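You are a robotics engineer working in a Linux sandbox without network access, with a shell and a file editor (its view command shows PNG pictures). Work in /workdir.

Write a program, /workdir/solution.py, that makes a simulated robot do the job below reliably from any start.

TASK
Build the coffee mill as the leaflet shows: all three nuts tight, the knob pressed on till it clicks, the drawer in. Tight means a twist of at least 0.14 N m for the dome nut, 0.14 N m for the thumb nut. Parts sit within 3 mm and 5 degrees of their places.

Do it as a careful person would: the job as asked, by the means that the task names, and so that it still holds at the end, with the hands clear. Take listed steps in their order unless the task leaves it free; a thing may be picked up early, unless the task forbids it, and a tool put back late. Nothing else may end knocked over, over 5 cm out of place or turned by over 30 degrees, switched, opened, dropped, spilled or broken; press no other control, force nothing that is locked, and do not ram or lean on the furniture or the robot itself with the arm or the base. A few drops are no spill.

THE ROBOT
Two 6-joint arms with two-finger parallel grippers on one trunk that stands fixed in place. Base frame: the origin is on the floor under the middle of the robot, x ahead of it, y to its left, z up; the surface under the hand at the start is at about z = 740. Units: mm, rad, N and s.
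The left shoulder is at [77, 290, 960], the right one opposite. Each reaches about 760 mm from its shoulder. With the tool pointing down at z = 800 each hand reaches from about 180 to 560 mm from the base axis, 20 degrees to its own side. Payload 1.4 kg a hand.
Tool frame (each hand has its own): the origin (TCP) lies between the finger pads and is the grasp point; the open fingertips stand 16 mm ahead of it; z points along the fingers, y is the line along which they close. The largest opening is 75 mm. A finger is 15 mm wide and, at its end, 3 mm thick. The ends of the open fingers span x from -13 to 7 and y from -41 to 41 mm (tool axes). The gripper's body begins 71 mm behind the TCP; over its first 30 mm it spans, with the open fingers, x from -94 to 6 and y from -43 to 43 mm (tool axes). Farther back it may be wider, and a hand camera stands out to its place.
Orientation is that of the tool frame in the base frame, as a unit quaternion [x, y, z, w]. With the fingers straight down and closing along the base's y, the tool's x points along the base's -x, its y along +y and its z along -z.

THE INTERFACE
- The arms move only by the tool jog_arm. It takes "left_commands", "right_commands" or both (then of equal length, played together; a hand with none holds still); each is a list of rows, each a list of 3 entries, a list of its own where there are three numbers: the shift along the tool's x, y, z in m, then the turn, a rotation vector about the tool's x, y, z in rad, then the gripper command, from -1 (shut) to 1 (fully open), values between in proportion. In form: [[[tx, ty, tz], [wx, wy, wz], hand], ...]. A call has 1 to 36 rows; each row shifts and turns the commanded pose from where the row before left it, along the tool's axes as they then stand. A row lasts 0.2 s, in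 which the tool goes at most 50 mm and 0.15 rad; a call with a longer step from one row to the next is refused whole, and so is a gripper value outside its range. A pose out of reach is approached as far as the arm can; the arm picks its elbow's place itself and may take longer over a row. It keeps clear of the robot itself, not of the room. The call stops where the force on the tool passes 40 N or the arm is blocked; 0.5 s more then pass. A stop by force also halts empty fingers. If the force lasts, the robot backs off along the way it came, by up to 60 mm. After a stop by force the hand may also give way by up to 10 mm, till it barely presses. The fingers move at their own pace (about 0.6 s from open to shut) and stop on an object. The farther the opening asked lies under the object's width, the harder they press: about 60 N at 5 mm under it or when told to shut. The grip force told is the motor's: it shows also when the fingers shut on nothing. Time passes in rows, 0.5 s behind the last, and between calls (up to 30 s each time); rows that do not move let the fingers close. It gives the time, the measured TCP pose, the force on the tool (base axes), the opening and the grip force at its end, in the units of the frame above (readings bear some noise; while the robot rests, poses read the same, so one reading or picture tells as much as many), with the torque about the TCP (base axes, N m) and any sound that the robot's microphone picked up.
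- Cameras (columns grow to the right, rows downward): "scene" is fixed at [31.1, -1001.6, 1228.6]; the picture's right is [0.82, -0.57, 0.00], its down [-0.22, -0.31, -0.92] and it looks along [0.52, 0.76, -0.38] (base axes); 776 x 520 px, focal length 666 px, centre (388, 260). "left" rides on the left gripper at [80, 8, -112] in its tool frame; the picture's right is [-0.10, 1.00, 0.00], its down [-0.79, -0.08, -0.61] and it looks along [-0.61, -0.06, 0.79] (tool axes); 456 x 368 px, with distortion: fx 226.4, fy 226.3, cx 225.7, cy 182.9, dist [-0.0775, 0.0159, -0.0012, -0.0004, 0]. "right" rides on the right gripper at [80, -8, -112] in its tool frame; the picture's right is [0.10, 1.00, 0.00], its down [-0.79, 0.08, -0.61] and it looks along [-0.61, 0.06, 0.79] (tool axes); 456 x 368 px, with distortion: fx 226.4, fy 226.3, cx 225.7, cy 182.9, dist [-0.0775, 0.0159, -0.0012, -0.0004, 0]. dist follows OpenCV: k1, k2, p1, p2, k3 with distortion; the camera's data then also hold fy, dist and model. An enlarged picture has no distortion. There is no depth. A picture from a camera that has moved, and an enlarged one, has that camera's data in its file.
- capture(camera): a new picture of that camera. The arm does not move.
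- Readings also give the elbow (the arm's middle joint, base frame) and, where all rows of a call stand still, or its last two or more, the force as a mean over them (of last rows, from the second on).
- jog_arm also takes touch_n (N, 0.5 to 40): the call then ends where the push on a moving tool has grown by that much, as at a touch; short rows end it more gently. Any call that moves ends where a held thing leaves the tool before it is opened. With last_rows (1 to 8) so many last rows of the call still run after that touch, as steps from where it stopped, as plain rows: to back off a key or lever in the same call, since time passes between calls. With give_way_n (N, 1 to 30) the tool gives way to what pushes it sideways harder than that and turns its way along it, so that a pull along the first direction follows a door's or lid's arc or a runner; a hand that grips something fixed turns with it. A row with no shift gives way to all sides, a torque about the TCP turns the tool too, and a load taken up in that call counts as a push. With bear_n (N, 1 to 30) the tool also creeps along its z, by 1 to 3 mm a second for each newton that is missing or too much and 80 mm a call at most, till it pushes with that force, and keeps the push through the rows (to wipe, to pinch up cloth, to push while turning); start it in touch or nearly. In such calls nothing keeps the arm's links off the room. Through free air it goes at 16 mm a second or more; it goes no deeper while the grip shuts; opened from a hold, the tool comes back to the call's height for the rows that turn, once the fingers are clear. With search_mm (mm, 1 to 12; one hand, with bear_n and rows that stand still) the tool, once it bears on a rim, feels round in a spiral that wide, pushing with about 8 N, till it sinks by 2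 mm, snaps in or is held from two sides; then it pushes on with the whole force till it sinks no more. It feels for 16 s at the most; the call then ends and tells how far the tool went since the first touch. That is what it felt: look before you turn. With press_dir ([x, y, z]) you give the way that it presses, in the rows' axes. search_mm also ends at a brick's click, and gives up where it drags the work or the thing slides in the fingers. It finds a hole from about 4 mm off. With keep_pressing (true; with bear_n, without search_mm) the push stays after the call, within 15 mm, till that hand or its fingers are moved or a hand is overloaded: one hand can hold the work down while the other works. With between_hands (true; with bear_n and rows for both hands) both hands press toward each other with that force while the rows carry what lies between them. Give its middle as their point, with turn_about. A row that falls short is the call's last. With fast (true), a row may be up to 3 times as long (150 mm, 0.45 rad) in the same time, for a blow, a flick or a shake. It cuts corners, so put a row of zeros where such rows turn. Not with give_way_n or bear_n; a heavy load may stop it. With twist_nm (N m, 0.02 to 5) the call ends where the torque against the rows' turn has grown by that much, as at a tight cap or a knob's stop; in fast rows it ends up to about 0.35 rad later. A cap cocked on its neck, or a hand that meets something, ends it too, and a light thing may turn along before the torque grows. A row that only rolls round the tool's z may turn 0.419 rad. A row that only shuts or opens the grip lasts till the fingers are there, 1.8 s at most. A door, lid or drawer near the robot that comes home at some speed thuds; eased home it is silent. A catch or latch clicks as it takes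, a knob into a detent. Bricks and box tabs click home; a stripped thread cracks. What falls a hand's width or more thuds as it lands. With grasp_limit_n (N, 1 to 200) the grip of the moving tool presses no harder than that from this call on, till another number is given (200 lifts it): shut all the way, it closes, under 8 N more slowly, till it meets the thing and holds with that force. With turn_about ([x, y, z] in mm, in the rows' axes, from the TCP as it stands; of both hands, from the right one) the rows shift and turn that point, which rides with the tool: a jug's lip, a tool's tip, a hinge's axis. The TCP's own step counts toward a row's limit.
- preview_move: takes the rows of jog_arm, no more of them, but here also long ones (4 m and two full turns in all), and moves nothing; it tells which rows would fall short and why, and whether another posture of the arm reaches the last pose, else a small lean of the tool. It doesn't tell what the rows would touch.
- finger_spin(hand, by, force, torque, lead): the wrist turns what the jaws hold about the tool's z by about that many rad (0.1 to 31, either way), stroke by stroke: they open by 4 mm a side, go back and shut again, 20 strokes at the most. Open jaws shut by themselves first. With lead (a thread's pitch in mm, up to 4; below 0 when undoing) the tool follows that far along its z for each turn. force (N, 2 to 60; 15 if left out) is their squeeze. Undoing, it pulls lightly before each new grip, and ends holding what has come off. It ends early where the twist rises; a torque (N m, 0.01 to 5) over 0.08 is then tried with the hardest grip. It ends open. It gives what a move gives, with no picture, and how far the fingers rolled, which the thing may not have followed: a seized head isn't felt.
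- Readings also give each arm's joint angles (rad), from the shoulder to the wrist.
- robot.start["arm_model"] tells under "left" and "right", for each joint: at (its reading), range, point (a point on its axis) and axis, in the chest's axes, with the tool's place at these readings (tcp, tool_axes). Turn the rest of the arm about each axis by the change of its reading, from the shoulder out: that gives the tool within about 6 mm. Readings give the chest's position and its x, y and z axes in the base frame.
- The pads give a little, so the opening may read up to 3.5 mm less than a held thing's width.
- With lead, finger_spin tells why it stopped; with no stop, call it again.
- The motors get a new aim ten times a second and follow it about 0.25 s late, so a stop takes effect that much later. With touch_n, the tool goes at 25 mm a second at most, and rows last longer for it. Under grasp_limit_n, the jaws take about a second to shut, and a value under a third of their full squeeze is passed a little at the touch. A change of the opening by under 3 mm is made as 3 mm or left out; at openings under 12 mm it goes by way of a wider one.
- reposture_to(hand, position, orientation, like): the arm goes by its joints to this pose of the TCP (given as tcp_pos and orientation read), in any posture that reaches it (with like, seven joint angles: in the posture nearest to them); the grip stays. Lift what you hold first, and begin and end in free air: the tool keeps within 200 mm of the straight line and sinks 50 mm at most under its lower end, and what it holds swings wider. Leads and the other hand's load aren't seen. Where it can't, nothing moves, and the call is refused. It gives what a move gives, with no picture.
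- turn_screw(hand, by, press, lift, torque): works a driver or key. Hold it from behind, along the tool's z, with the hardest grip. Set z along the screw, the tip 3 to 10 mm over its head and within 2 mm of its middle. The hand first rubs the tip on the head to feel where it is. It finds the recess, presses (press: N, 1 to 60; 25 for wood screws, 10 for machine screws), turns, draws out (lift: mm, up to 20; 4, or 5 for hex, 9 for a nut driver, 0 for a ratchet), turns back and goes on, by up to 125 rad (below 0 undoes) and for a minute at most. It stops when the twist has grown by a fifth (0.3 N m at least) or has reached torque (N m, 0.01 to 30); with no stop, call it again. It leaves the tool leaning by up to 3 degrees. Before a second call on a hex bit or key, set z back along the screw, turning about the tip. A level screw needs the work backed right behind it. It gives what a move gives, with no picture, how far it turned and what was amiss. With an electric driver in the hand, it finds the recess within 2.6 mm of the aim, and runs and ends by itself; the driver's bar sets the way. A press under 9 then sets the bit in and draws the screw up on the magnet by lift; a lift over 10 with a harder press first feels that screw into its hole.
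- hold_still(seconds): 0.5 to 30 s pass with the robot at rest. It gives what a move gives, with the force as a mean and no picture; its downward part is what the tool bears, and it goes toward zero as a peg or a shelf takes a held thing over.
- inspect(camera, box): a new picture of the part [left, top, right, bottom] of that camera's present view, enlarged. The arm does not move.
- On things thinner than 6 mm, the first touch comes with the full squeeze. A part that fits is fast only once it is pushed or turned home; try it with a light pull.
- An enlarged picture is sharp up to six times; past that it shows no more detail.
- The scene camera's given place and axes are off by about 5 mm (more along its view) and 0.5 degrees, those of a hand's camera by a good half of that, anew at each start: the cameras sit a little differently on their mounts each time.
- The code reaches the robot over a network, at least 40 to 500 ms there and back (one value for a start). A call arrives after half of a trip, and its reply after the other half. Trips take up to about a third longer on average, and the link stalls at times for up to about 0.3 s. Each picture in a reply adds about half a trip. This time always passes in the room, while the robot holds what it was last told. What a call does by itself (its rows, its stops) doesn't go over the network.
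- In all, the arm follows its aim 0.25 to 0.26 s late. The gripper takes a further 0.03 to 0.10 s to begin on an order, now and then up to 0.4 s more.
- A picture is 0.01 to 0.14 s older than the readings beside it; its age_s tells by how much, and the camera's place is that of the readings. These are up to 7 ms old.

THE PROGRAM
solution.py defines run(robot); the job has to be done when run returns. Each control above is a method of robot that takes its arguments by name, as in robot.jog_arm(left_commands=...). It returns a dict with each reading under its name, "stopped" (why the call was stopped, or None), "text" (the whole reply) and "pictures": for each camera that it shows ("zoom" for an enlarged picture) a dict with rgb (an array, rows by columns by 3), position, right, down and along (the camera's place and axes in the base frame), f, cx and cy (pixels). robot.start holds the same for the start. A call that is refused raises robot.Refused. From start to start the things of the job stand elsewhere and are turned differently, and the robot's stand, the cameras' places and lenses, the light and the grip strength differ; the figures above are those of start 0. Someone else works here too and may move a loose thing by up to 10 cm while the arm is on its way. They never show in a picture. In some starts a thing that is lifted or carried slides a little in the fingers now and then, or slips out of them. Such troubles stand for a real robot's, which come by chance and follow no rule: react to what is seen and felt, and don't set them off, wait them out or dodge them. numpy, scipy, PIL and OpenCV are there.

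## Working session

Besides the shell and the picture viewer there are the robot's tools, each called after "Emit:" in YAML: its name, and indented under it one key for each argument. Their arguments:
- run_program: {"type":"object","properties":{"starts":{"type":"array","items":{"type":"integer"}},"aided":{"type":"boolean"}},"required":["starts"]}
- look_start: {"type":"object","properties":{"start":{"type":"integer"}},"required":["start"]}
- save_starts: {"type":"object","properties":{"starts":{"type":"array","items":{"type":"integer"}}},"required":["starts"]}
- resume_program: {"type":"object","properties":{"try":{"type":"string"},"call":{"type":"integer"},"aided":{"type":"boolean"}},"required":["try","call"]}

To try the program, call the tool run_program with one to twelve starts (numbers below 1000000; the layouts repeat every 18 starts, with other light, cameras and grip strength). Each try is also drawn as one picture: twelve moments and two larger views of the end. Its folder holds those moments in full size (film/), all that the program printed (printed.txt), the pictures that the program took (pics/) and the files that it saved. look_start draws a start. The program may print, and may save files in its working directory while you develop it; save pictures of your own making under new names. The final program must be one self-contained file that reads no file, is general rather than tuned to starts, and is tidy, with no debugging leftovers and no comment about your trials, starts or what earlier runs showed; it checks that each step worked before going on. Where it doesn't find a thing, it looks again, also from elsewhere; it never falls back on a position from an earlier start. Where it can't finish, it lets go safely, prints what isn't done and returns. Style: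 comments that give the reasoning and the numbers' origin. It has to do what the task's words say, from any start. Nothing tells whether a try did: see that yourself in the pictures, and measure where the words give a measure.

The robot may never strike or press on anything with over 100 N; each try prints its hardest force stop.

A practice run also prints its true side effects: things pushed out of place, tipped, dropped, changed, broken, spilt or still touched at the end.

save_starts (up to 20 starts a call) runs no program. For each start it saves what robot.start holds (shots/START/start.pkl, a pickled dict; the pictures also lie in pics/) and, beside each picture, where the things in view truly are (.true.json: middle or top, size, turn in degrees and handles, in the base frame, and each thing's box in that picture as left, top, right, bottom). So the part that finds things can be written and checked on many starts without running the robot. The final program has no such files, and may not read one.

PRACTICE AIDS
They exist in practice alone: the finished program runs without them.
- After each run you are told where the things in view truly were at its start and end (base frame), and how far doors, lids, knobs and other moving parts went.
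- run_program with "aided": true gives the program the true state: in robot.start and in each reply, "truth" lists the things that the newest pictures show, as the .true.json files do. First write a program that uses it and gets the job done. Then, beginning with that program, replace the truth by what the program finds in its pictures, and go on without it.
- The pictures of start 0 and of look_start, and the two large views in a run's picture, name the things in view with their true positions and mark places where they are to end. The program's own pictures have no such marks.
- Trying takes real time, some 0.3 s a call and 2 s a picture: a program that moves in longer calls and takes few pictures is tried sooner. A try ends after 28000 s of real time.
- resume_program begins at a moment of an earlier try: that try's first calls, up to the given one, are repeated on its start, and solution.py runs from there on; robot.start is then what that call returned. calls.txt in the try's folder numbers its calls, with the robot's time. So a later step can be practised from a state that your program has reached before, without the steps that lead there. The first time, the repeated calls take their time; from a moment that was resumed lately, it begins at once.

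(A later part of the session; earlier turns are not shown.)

Emit:
run_program:
  starts: [16,4]
  aided: true

```text
start 16: the program ran to its end; ended at 356 s after 208 calls; force stops 0; side effects: none; picture: runs/007_start16/film.png
truly, at the start (base frame, mm): mill box middle [577.0, 100.0, 792.0], turned 33.0 degrees; burr spindle middle [483.0, 558.0, 749.0], turned 94.0 degrees; ring burr middle [457.0, 369.0, 756.0], turned 1.0 degrees; mill hopper middle [676.0, 346.0, 771.0], turned -88.0 degrees; hopper lid middle [330.0, 482.0, 748.0], turned 140.0 degrees; spacer sleeve middle [273.0, 278.0, 746.0], turned 26.0 degrees; grind setting ring middle [334.0, 155.0, 744.0], turned 67.0 degrees; mill crank middle [353.0, 345.0, 752.0], turned 75.0 degrees; grounds drawer middle [446.0, -158.0, 760.0], turned 29.0 degrees; thumb nut middle [416.0, 167.0, 746.0], turned 137.0 degrees; thumb nut middle [366.0, 47.0, 746.0], turned 96.0 degrees; dome nut middle [480.0, 262.0, 749.0], turned -174.0 degrees; crank knob middle [300.0, -110.0, 753.0], turned 169.0 degrees
truly, at the end (base frame, mm): mill box middle [577.0, 100.0, 792.0], turned 33.0 degrees; burr spindle middle [483.0, 558.0, 749.0], turned 94.0 degrees; ring burr middle [457.0, 369.0, 756.0], turned 1.0 degrees; mill hopper middle [676.0, 346.0, 771.0], turned -88.0 degrees; hopper lid middle [330.0, 482.0, 748.0], turned 140.0 degrees; spacer sleeve middle [273.0, 278.0, 746.0], turned 26.0 degrees; grind setting ring middle [334.0, 155.0, 744.0], turned 67.0 degrees; mill crank middle [353.0, 345.0, 752.0], turned 75.0 degrees; grounds drawer middle [446.0, -158.0, 760.0], turned 29.0 degrees; thumb nut middle [416.0, 167.0, 746.0], turned 137.0 degrees; thumb nut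 middle [366.0, 47.0, 746.0], turned 96.0 degrees; dome nut middle [480.0, 262.0, 749.0], turned -174.0 degrees; crank knob middle [300.0, -110.0, 753.0], turned 169.0 degrees

start 4: the program ran to its end; ended at 398 s after 203 calls; force stops 0; side effects: none; picture: runs/007_start4/film.png
truly, at the start (base frame, mm): mill box middle [602.0, 110.0, 792.0], turned 65.0 degrees; burr spindle middle [244.0, 343.0, 749.0], turned 170.0 degrees; ring burr middle [350.0, -82.0, 756.0], turned 112.0 degrees; mill hopper middle [619.0, 350.0, 771.0], turned 17.0 degrees; hopper lid middle [402.0, 364.0, 748.0], turned -83.0 degrees; spacer sleeve middle [290.0, 194.0, 746.0], turned 2.0 degrees; grind setting ring middle [361.0, 269.0, 744.0], turned -31.0 degrees; mill crank middle [313.0, -201.0, 752.0], turned -25.0 degrees; grounds drawer middle [516.0, -74.0, 760.0], turned -81.0 degrees; thumb nut middle [451.0, 44.0, 746.0], turned 125.0 degrees; thumb nut middle [265.0, 77.0, 746.0], turned 8.0 degrees; dome nut middle [404.0, -6.0, 749.0], turned 144.0 degrees; crank knob middle [319.0, -4.0, 753.0], turned 34.0 degrees
truly, at the end (base frame, mm): mill box middle [602.0, 110.0, 792.0], turned 65.0 degrees; burr spindle middle [244.0, 343.0, 749.0], turned 170.0 degrees; ring burr middle [350.0, -82.0, 756.0], turned 112.0 degrees; mill hopper middle [619.0, 350.0, 771.0], turned 17.0 degrees; mill crank middle [313.0, -201.0, 752.0], turned -25.0 degrees; grounds drawer middle [516.0, -74.0, 760.0], turned -81.0 degrees; thumb nut middle [451.0, 44.0, 746.0], turned 125.0 degrees; thumb nut middle [265.0, 77.0, 746.0], turned 8.0 degrees; dome nut middle [404.0, -6.0, 749.0], turned 144.0 degrees; crank knob middle [319.0, -4.0,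 753.0], turned 34.0 degrees
```

```bash
cd /workdir; head -75 runs/007_start16/out.txt | cut -c1-150; head -14 runs/007_start4/out.txt | cut -c1-100
```

```text
left 284 [-4.82  1.25 -2.88 -1.04 -1.45 -2.04] 0.4376732750000001 [  79.06    8.41 -111.41]
left 326 [ 1.34 -0.5  -1.3   0.44  0.37  0.01] 0.18415298700000005 [  79.44    8.41 -111.3 ]
left 396 [ 5.19 -0.58  2.01 -0.21  0.04  0.11] 0.49393191000000014 [  80.42    8.53 -111.07]
left 243 [ 1.9  -0.81 -0.37  0.43  0.   -0.17] 0.18174555000000003 [  80.64    8.7  -111.25]
left 213 [ 1.82 -0.64  1.06  0.24 -0.15 -0.04] 0.32777017899999983 [  80.92    8.68 -111.27]
left 432 [ 0.22 -0.9  -0.75 -0.09 -0.2  -0.29] 0.573919729 [  79.9     9.17 -111.28]
right 180 [ 1.63 -2.69 -4.2   1.13  1.53 -0.19] 0.5753720409999996 [  78.99   -7.75 -111.77]
right 125 [ 1.42 -1.21  4.93 -0.39  0.   -0.11] 0.3834407259999999 [  78.85   -7.72 -111.8 ]
right 152 [ 0.35 -2.27  1.13 -0.15 -0.23 -0.05] 0.4281278550000005 [  79.72   -8.79 -111.45]
right 284 [ 0.24 -2.57 -1.47 -0.76  0.08  0.15] 0.43527764199999996 [  79.84   -8.82 -111.65]
right 205 [ 0.61 -1.   -0.04 -0.22 -0.26  0.05] 0.45542730399999964 [  80.52   -8.66 -111.74]
right 342 [ 0.29 -0.52 -1.1   0.14 -0.4   0.34] 0.5051839859999996 [  79.48   -8.8  -111.44]
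scene [-2.34  5.27  3.55 -0.09  0.1  -0.32]
lid0 209 [ 0.5   0.63 -1.    0.23  0.09 -0.03]
   settle [ 2.09 -2.07 -0.91  0.21 -0.41 -1.07] [  6.29  -3.17   8.38 -10.98  -0.81  -7.29] [ 5.94 27.57 20.24 14.39 16.54 19.68]
   settle [ 0.39 -0.93  0.16  0.01 -0.1   0.23] [-1.25 -2.19  2.91 -0.05 -1.21  8.05] [ 6.   27.64 20.39 14.51 16.54 19.55]
   settle [-0.11 -0.35  0.54 -0.04 -0.01  0.25] [-3.19 -1.66  0.62  3.56 -0.66  4.24] [ 5.98 27.69 20.41 14.42 16.54 20.15]
   settle [ 0.69  0.53  0.42  0.08 -0.1   0.04] [-2.38  0.07 -2.23  0.25  0.22  0.56] [ 5.98 27.69 19.69 13.63 16.54 20.23]
lid1 124 [ 0.48 -0.32 -0.29 -0.07  0.01 -0.13]
lid2 87 [-0.46  0.87 -0.45 -0.03 -0.03  0.15]
lid3 235 [-0.07  0.14 -1.1  -0.25  0.26 -0.08]
spindle0 275 [-0.52  0.87  0.07  0.25 -0.    0.05]
no spindle1
no spindle2
spindle3 309 [ 1.17  0.06  0.32 -0.16 -0.04 -0.1 ]
burr0 193 [-0.37 -1.04  0.03 -0.02 -0.03 -0.29]
   settle [-1.77 -0.96 -1.78  0.44  0.2  -0.32] [ 1.69 -3.33 13.9  -8.17  8.39  0.21] [ 6.63 27.68 19.16 13.82 14.67 20.29]
   settle [ 0.7   0.76  0.82  0.04 -0.29  0.24] [-5.14 -3.04  1.15 -3.27 -0.06  3.21] [ 6.58 27.71 19.18 13.86 14.61 20.03]
   settle [-0.38  1.08  1.41  0.    0.05 -0.33] [-1.8  -1.82 -2.38  4.94  0.33 -7.52] [ 6.28 27.74 19.01 13.8  14.61 18.09]
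   settle [-1.39  0.31 -0.33 -0.    0.09  0.09] [-1.27 -4.52  7.44 -4.08  0.18  1.16] [ 6.33 16.87 17.86 13.09 14.61 17.94]
burr1 190 [-0.02  0.62  0.21 -0.07 -0.03  0.07]
burr2 183 [ 1.32  0.21  0.15 -0.04 -0.3  -0.14]
burr3 268 [ 0.14  0.49  0.04  0.09  0.11 -0.07]
crank0 182 [-0.99  0.89  0.26  0.14 -0.02 -0.01]
   settle [ 0.49 -0.6   0.24  0.16 -0.08 -1.26] [  2.49  -0.77   0.07  -0.75   2.66 -15.35] [ 6.42 16.76 18.35 13.38 14.66 18.3 ]
   settle [ 0.12 -0.4   0.16  0.15 -0.05  0.34] [-1.91 -1.33  0.81 -0.7   2.55  8.32] [ 6.45 16.76 18.35 13.38 14.71 18.19]
   settle [ 0.26 -0.29  0.23  0.04 -0.08  0.45] [-3.4  -0.88  0.17 -0.45  0.55  8.8 ] [ 6.44 16.76 18.35 13.38 14.72 19.91]
   settle [ 0.04  0.46  0.24  0.15 -0.05  0.08] [-1.14 -1.45  0.54 -0.4   2.59  1.13] [ 5.4  16.76 18.35 13.38 11.32 19.96]
crank1 202 [-0.85  0.08 -0.04  0.05  0.11 -0.04]
crank2 182 [ 0.64  0.2   0.1  -0.25 -0.16 -0.04]
crank3 276 [-0.22  0.32 -0.15 -0.05  0.08 -0.14]
no hopper0
no hopper1
no hopper2
no hopper3
dome0 184 [-0.59  2.32  0.13  0.22 -0.01 -0.08]
   settle [ 0.01 -2.75  2.06  0.13 -0.27 -0.78] [ 4.27 -6.53  3.04 -1.    2.6  -5.12] [ 5.66 16.76 18.54 13.82 10.38 20.19]
   settle [ 3.87  0.11  2.79  0.1  -0.72  0.47] [ -4.36   0.29 -14.     1.29   3.19   8.17] [ 5.65 16.75 18.44 13.76 10.43 20.09]
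   settle [ 1.39  0.61  1.11  0.   -0.17 -0.06] [-4.93  1.46 -7.5   3.36  0.48 -2.32] [ 5.65 16.75 19.49 13.56 10.44 19.47]
   settle [ 1.62  0.75  0.22  0.1  -0.31  0.35] [-3.33  0.46 -3.07 -3.85  2.74  5.25] [ 5.65 16.75 19.79 12.92  7.96 18.88]
dome1 150 [-0.03 -0.06 -0.13  0.11 -0.04 -0.01]
dome2 201 [ 0.92  0.04 -0.11 -0.14 -0.03 -0.03]
dome3 334 [-0.15  0.51 -0.02 -0.01  0.08 -0.13]
sleeve0 77 [-0.85  1.46 -0.02  0.31 -0.06 -0.02]
   settle [ 1.24 -0.56  1.35 -0.2  -0.36 -0.87] [ -1.6   -5.81  -1.19  -0.1   -2.61 -12.44] [ 5.58 16.7  19.05 12.88  7.94 18.7 ]
   settle [ 1.03 -1.12  1.17 -0.1  -0.35  0.32] [-1.06 -5.24 -0.88 -0.7  -0.68  8.15] [ 5.61 16.75 19.05 12.88  8.05 18.59]
   settle [ 0.27 -0.78  0.24 -0.09 -0.03  0.08] [-2.22 -0.05 -1.62  0.78 -1.19  3.03] [ 5.61 16.75 19.05 12.88  8.05 19.08]
   settle [ 0.15 -0.84  0.22 -0.19 -0.01  0.08] [-3.02 -0.48 -1.07  0.48 -3.17  2.21] [ 5.61 16.75 19.05 12.88  8.05 19.33]
sleeve1 229 [-0.07 -0.42 -0.07  0.05  0.02  0.01]
sleeve2 99 [ 0.82  0.25 -0.27 -0.13 -0.01 -0.02]
sleeve3 267 [-0.44 -0.41 -0.34 -0.03  0.14 -0.12]
thumb0 83 [-0.47  0.74 -0.47  0.12 -0.21 -0.17]
   settle [ 1.75 -3.65  4.44 -0.08 -0.64 -0.59] [ 4.45 -6.79 -8.97  4.56  2.66 -1.56] [ 5.72 16.7  18.66 13.17  8.12 19.34]
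   settle [-3.44  1.33 -0.52  0.11  0.51  0.24] [-4.76 -3.87 11.12  1.11 -1.42  3.43] [ 5.71 16.74 17.36 13.3   8.1  19.29]
   settle [ 0.94  0.03  0.59 -0.12 -0.13 -0.02] [-3.71 -0.47 -2.16 -1.18 -0.93 -1.47] [ 5.71 16.74 17.21 13.28  8.1  18.93]
   settle [ 0.14  0.31  0.1  -0.1  -0.09  0.13] [-3.05 -2.83  2.95 -3.92 -0.94  1.16] [ 5.71 11.06 16.92 12.36  8.1  18.27]
thumb1 138 [ 0.06  0.06 -0.   -0.04 -0.07  0.02]
thumb2 137 [ 1.04  0.61 -0.28 -0.19 -0.12  0.02]
thumb3 222 [-0.32  0.19 -0.14  0.07  0.07 -0.07]
no box0
no box1
no box2
box3 279 [-0.34  0.87  0.01  0.    0.08 -0.11]
ring0 114 [-0.72  1.29 -0.19  0.15 -0.14 -0.08]
   settle [-1.86 -0.31 -0.76  0.3  -0.12 -1.08] [  4.2   -2.56   8.1   -3.87   5.63 -10.56] [ 6.04 13.48 17.82 13.91  8.05 16.81]
left 58 [-18.    26.57   2.96  -1.17  -0.76  -1.28] 0.4415414689999999 [  80.87    7.83 -111.63]
left 92 [ -4.92 -11.69  -0.33  -0.42   0.24   0.15] 0.4483807150000001 [  81.25    8.1  -111.23]
left 121 [-14.83  -6.25  -4.88   0.08   0.4    0.93] 0.46688697400000034 [  80.41    6.76 -111.76]
left 148 [-10.82 -10.37 -20.07   0.29  -0.58   0.95] 0.45811809400000003 [  79.88    6.76 -111.48]
left 121 [ -5.21   4.24 -13.87  -0.84  -1.01   0.68] 0.44009187900000013 [  79.77    7.4  -111.24]
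left 79 [ 7.52  2.92  8.74 -0.76  1.32  0.72] 0.5701661980000003 [  80.6     7.34 -111.34]
right 188 [-1.49 14.71  5.56  2.29  2.15  0.32] 0.4737273540000002 [  80.83   -7.3  -111.86]
right 140 [-2.73 -4.5  -5.23 -0.26 -0.2  -0.02] 0.4983340749999998 [  80.95   -7.55 -111.7 ]
right 140 [ 6.66  0.36  8.06 -0.35  0.18 -0.08] 0.42139999900000014 [  79.87   -7.11 -111.46]
right 88 [ 6.3   2.4   2.66 -0.79  0.66  0.23] 0.4457717849999998 [  79.63   -6.93 -111.46]
right 108 [ 4.    7.08  1.86 -0.98 -0.13 -0.54] 0.47057934800000023 [  79.6    -7.07 -111.4 ]
right 207 [ 1.21  1.65 -1.41  0.07  0.04  0.37] 0.5428525199999994 [  79.97   -6.71 -111.96]
scene [-19.06  -4.19  -3.74  -0.11  -0.56  -0.97]
spindle0 26 [-0.76  1.95 -1.75 -0.23  0.16 -0.2 ]
```

```bash
cd /workdir && ls -la . src dev runs && wc -l src/*.py dev/*.py
```

```text
.:
total 76
drwxr-xr-x  8 agent agent  4096 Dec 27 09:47 .
drwxr-xr-x 22 root  root   4096 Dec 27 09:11 ..
drwxr-xr-x  3 agent agent  4096 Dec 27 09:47 dev
drwxr-xr-x  2 agent agent  4096 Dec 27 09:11 pics
drwxr-xr-x 13 agent agent  4096 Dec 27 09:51 runs
drwxr-xr-x 20 agent agent  4096 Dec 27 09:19 shots
-rw-r--r--  1 agent agent 37330 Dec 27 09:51 solution.py
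drwxr-xr-x  2 agent agent  4096 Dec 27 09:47 src
drwxr-xr-x  3 agent agent  4096 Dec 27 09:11 start0

dev:
total 72
drwxr-xr-x 3 agent agent  4096 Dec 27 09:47 .
drwxr-xr-x 8 agent agent  4096 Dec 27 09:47 ..
drwxr-xr-x 2 agent agent  4096 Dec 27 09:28 __pycache__
-rw-r--r-- 1 agent agent   334 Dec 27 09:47 build.py
-rw-r--r-- 1 agent agent  3848 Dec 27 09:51 e1.py
-rw-r--r-- 1 agent agent  4100 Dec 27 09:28 lib0.py
-rw-r--r-- 1 agent agent 32421 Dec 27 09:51 mill.py
-rw-r--r-- 1 agent agent   758 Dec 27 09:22 mont.py
-rw-r--r-- 1 agent agent  1057 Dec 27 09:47 rec.py
-rw-r--r-- 1 agent agent  3030 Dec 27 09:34 vis0.py

runs:
total 52
drwxr-xr-x 13 agent agent 4096 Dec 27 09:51 .
drwxr-xr-x  8 agent agent 4096 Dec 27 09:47 ..
drwxr-xr-x  4 agent agent 4096 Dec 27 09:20 002_start0
drwxr-xr-x  4 agent agent 4096 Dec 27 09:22 003_start12
drwxr-xr-x  4 agent agent 4096 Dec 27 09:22 003_start16
drwxr-xr-x  4 agent agent 4096 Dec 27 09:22 003_start7
drwxr-xr-x  4 agent agent 4096 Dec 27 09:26 004_start0
drwxr-xr-x  4 agent agent 4096 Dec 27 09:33 005_start16
drwxr-xr-x  4 agent agent 4096 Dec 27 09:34 005_start2
drwxr-xr-x  4 agent agent 4096 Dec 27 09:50 006_start16
drwxr-xr-x  4 agent agent 4096 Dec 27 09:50 006_start4
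drwxr-xr-x  4 agent agent 4096 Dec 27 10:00 007_start16
drwxr-xr-x  4 agent agent 4096 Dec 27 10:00 007_start4

src:
total 48
drwxr-xr-x 2 agent agent  4096 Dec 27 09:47 .
drwxr-xr-x 8 agent agent  4096 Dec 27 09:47 ..
-rw-r--r-- 1 agent agent  2847 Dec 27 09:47 10_geometry.py
-rw-r--r-- 1 agent agent  9163 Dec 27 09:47 20_camera.py
-rw-r--r-- 1 agent agent 15044 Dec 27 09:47 30_arm.py
-rw-r--r-- 1 agent agent  5367 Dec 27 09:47 40_eyes.py
  102 src/10_geometry.py
  185 src/20_camera.py
  302 src/30_arm.py
  101 src/40_eyes.py
    5 dev/build.py
   50 dev/e1.py
   88 dev/lib0.py
  690 dev/mill.py
   14 dev/mont.py
   27 dev/rec.py
   57 dev/vis0.py
 1621 total
```

```bash
cd /workdir && cat src/10_geometry.py src/20_camera.py
```

```text
import cv2
import numpy as np
from scipy.linalg import block_diag
from scipy.optimize import linear_sum_assignment
from scipy.spatial.transform import Rotation

TABLE = 740.0                       # height of the table top, from the task
EX, EY, EZ = np.eye(3)


class Trouble(Exception):
    """A step did not work out."""


# ---------------------------------------------------------------------------------------------
# Geometry. Poses are 4 x 4 matrices in mm; a small change of pose is (shift, rotation vector).
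# ---------------------------------------------------------------------------------------------

def rot(vector):
    return cv2.Rodrigues(np.asarray(vector, float))[0]


def rotvec(R):
    sine = np.array([R[2, 1] - R[1, 2], R[0, 2] - R[2, 0], R[1, 0] - R[0, 1]]) / 2
    size, cosine = norm(sine), (np.trace(R) - 1) / 2
    if cosine < -0.9:               # the sine says little about the axis near half a turn
        return Rotation.from_matrix(R).as_rotvec()
    return sine * (np.arctan2(size, cosine) / size) if size > 1e-9 else sine


def norm(v):
    return np.linalg.norm(v, axis=-1)


def unit(v):
    return v / np.maximum(norm(v), 1e-9)[..., None]


def wrap(angle, period=2 * np.pi):
    return (angle + period / 2) % period - period / 2


def pose(place=(0, 0, 0), R=np.eye(3)):
    T = np.eye(4)
    T[:3, :3], T[:3, 3] = R, place
    return T


def upright(x, y, z=TABLE, yaw=0.0):
    return pose((x, y, z), rot(EZ * yaw))


def inv(T):
    return pose(-T[:3, 3] @ T[:3, :3], T[:3, :3].T)


def apply(T, points):
    return np.asarray(points, float) @ T[:3, :3].T + T[:3, 3]


def shifted(T, shift):
    return pose(T[:3, 3] + shift, T[:3, :3])


def nudged(T, change):
    """T after a shift and a turn about its own origin, both in the outer axes."""
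    return pose(T[:3, 3] + change[:3], rot(change[3:]) @ T[:3, :3])


def change_between(A, B):
    return np.r_[B[:3, 3] - A[:3, 3], rotvec(B[:3, :3] @ A[:3, :3].T)]


def yaw_of(T):
    return np.arctan2(T[1, 0], T[0, 0])


def tilt_of(T):
    return np.arccos(np.clip(T[2, 2], -1, 1))


def heading(angle):
    return np.array([np.cos(angle), np.sin(angle), 0.0])


def hand_axes(yaw, lean=0.0):
    """Fingers down, leaning out towards the heading yaw, with the camera behind them."""
    return rot(EZ * yaw) @ rot(-EY * lean) @ np.diag([-1.0, 1.0, -1.0])


def lever(axes, pivots, point):
    """Change of a pose at the point (6 x n) for a unit turn about each of the axes."""
    return np.vstack([np.cross(axes, point - pivots).T, np.transpose(axes)])


def slopes(function, steps):
    """Value and Jacobian of a function of a small change, by finite differences."""
    value = function(np.zeros(len(steps)))
    return value, np.stack([(function(d) - value) / d.sum() for d in np.diag(steps)], -1)


POSE_STEPS = np.array([1e-2] * 3 + [1e-4] * 3)


# ---------------------------------------------------------------------------------------------
# Pictures, and the table's grain as the frame of reference
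# ---------------------------------------------------------------------------------------------

class View:
    """A picture and the pose T of the camera that took it."""

    def __init__(self, picture):
        self.rgb = np.ascontiguousarray(picture["rgb"], np.uint8)
        self.size = np.array(self.rgb.shape[1::-1])
        axes = np.array([picture["right"], picture["down"], picture["along"]]).T
        self.given = pose(picture["position"], Rotation.from_matrix(axes).as_matrix())
        self.T = self.given
        self.f = np.array([picture["f"], picture.get("fy", picture["f"])])
        self.centre = np.array([picture["cx"], picture["cy"]]) - 0.5    # pixel centres at 0, 1, ...
        self.dist = picture.get("dist")
        self.blind = np.zeros(self.rgb.shape[:2], bool)                 # covered by the hand
        self.cache = {}

    @property
    def eye(self):
        return self.T[:3, 3]

    def project(self, points, T=None):
        T = self.T if T is None else T
        local = (points - T[:3, 3]) @ T[:3, :3]
        flat = np.clip(local[..., :2] / np.maximum(local[..., 2:], 1e-3), -1.7, 1.7)
        if self.dist is not None:
            k1, k2, p1, p2, k3 = self.dist
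            x, y = flat[..., 0], flat[..., 1]
            r2 = x * x + y * y
            gain = 1 + r2 * (k1 + r2 * (k2 + r2 * k3)) + 2 * (p1 * y + p2 * x)
            flat = np.stack([x * gain + p2 * r2, y * gain + p1 * r2], -1)
        return flat * self.f + self.centre

    def rays(self, pixels, T=None):
        flat = (np.asarray(pixels, float) - self.centre) / self.f
        if self.dist is not None:
            flat = cv2.undistortPoints(flat.reshape(-1, 1, 2), np.eye(3),
                                       np.array(self.dist, float)).reshape(flat.shape)
        T = self.T if T is None else T
        return np.concatenate([flat, np.ones_like(flat[..., :1])], -1) @ T[:3, :3].T

    def on_level(self, pixels, z=TABLE, T=None):
        T = self.T if T is None else T
        rays = self.rays(pixels, T)
        return T[:3, 3] + rays * (z - T[2, 3]) / np.minimum(rays[..., 2:], -1e-3)

    def shows(self, pixels, margin=2):
        inside = np.all((pixels >= margin) & (pixels <= self.size - 1 - margin), -1)
        index = np.clip(pixels, 0, self.size - 1).astype(int)
        return inside & ~self.blind[index[..., 1], index[..., 0]]

    def scale_at(self, point):
        """Pixels per mm."""
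        return self.f[0] / max((point - self.eye) @ self.T[:3, 2], 1.0)

    def blurred(self, sigma):
        sigma = round(sigma, 1)
        if sigma not in self.cache:
            self.cache[sigma] = cv2.GaussianBlur(self.rgb.astype(np.float32), (0, 0), sigma)
        return self.cache[sigma]


def sample(image, pixels):
    """Bilinear lookup at an array of pixels (..., 2)."""
    flat = np.asarray(pixels, np.float32).reshape(-1, 2)
    count = len(flat)
    flat = np.resize(flat, (count // 1024 + 1, 1024, 2))      # remap wants a map under 32768 wide
    values = cv2.remap(image, flat, None, cv2.INTER_LINEAR, borderMode=cv2.BORDER_REPLICATE)
    return values.reshape(-1, *image.shape[2:])[:count].reshape(*np.shape(pixels)[:-1],
                                                                *image.shape[2:])


class TableMap:
    """The speckled table top seen from above.

    The arm's readings are off by degrees, but a hand picture laid onto this map gives its camera's
    true pose to a fraction of a millimetre, since some hundred patches of grain match."""

    CELL = 1.5                      # mm; the speckles are 5 to 10 mm across
    CORNER = np.array([120.0, -750.0])
    SHAPE = (600, 1000)             # a little more than both arms can reach
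    PATCH = 14                      # half a patch, in cells

    def __init__(self):
        index = np.stack(np.meshgrid(*map(np.arange, self.SHAPE), indexing="ij"), -1)
        self.points = np.dstack([self.CORNER + index * self.CELL,
                                 np.full(self.SHAPE, TABLE)]).astype(np.float32)
        self.grain = np.zeros(self.SHAPE, np.float32)
        self.known = np.zeros(self.SHAPE, bool)

    def cells(self, points):
        index = np.rint((np.asarray(points)[..., :2] - self.CORNER) / self.CELL).astype(int)
        index = np.clip(index, 0, np.array(self.SHAPE) - 1)
        return index[..., 0], index[..., 1]

    def lay(self, view, reach=np.inf):
        """The picture as it falls on the table's plane, and where it does."""
        coarse = self.points[::5, ::5]
        pixels = view.project(coarse.astype(float)).astype(np.float32)
        rows, columns = self.SHAPE
        pixels = cv2.warpAffine(pixels, np.array([[5.0, 0, 0], [0, 5.0, 0]]), (columns, rows),
                                borderValue=(-1e4, -1e4))
        seen = cv2.remap((~view.blind).astype(np.uint8), pixels, None, cv2.INTER_NEAREST) > 0
        seen &= norm(self.points - view.eye.astype(np.float32)) < reach
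        return cv2.remap(view.blurred(0.6), pixels, None, cv2.INTER_LINEAR), seen

    @staticmethod
    def grain_of(image, seen):
        """Speckles of the grey, not too dark areas, brought to an even contrast."""
        red, green, blue = cv2.split(cv2.GaussianBlur(image, (0, 0), 1.5))
        high = np.maximum(np.maximum(red, green), blue)
        low = np.minimum(np.minimum(red, green), blue)
        grey = seen & (high - low < 0.25 * high) & (high > 45)
        grey = cv2.erode(grey.astype(np.float32), np.ones((5, 5), np.uint8))

        def mean(values, sigma):
            return (cv2.GaussianBlur(values * grey, (0, 0), sigma)
                    / (cv2.GaussianBlur(grey, (0, 0), sigma) + 1e-4))

        light = np.log(cv2.cvtColor(image, cv2.COLOR_RGB2GRAY) + 5)
        detail = mean(light, 1.0) - mean(light, 4.0)
        detail /= np.sqrt(mean(detail ** 2, 8.0)) + 0.004
        return np.clip(detail, -2, 2) * grey, grey > 0

    def draw(self, views):
        image, seen = np.zeros((*self.SHAPE, 3), np.float32), np.zeros(self.SHAPE, bool)
        for view in views:
            part, there = self.lay(view)
            image[there] = part[there]
            seen |= there
        self.grain, self.known = self.grain_of(image, seen)
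        return image

    def match(self, view, search):
        """Points of the table and the pixels that show them, from patches found within search mm."""
        grain, grey = self.grain_of(*self.lay(view, 650))
        half, search = self.PATCH, int(search / self.CELL) + 1
        span = half + search
        filled = cv2.blur(grey.astype(np.float32), (2 * half, 2 * half))
        spots, shifts = [], []
        for i, j in np.argwhere(filled[span:-span:half, span:-span:half] > 0.8) * half + span:
            scores = cv2.matchTemplate(self.grain[i - span:i + span, j - span:j + span],
                                       grain[i - half:i + half, j - half:j + half],
                                       cv2.TM_CCOEFF_NORMED)
            _, best, _, (b, a) = cv2.minMaxLoc(scores)
            if best > 0.5 and 0 < a < 2 * search and 0 < b < 2 * search:
                low, high = scores[[a - 1, a], [b, b - 1]], scores[[a + 1, a], [b, b + 1]]
                fine = (low - high) / (2 * (low + high - 2 * best) - 1e-9)  # a parabola's peak
                spots.append(self.points[i, j] - [self.CELL / 2, self.CELL / 2, 0])
                shifts.append([*(np.array([a, b]) + fine - search) * self.CELL, 0])
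        spots = np.reshape(spots, (-1, 3))
        return spots + np.reshape(shifts, (-1, 3)), view.project(spots)

    def locate(self, view, doubt):
        """Move the camera, now off by up to doubt mm on the table, to its true pose.

        Gives the pose's covariance, or None (and leaves the pose) if too little table matches."""
        guess = view.T
        prior = np.diag(1 / np.square([doubt / 2] * 3 + [doubt / 400] * 3))
        search = doubt
        for _ in range(5):
            points, pixels = self.match(view, search)
            if len(points) < 12:
                break
            before = view.project(points)
            for tolerance in (search / 2, search / 4, 1.0, 0.5, 0.3, 0.3):
                miss, J = slopes(lambda d: view.project(points, nudged(view.T, d)) - pixels,
                                 POSE_STEPS)
                # Overlapping patches share their noise: count each as good to 0.3 px only.
                weight = 1 / (1 + (norm(miss) / tolerance) ** 2) / 0.3 ** 2
                H = np.einsum("n,nai,naj->ij", weight, J, J) + prior
                pull = (np.einsum("n,nai,na->i", weight, J, miss)
                        + prior @ change_between(guess, view.T))
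                view.T = nudged(view.T, -np.linalg.solve(H, pull))
            good = norm(miss) < 0.7
            if good.sum() >= 15 and np.median(norm(view.project(points) - before)) < 1.5:
                view.matches = points[good], pixels[good]
                return np.linalg.inv(H)
            search = max(search / 3, 5)
        view.T = guess
        return None
```

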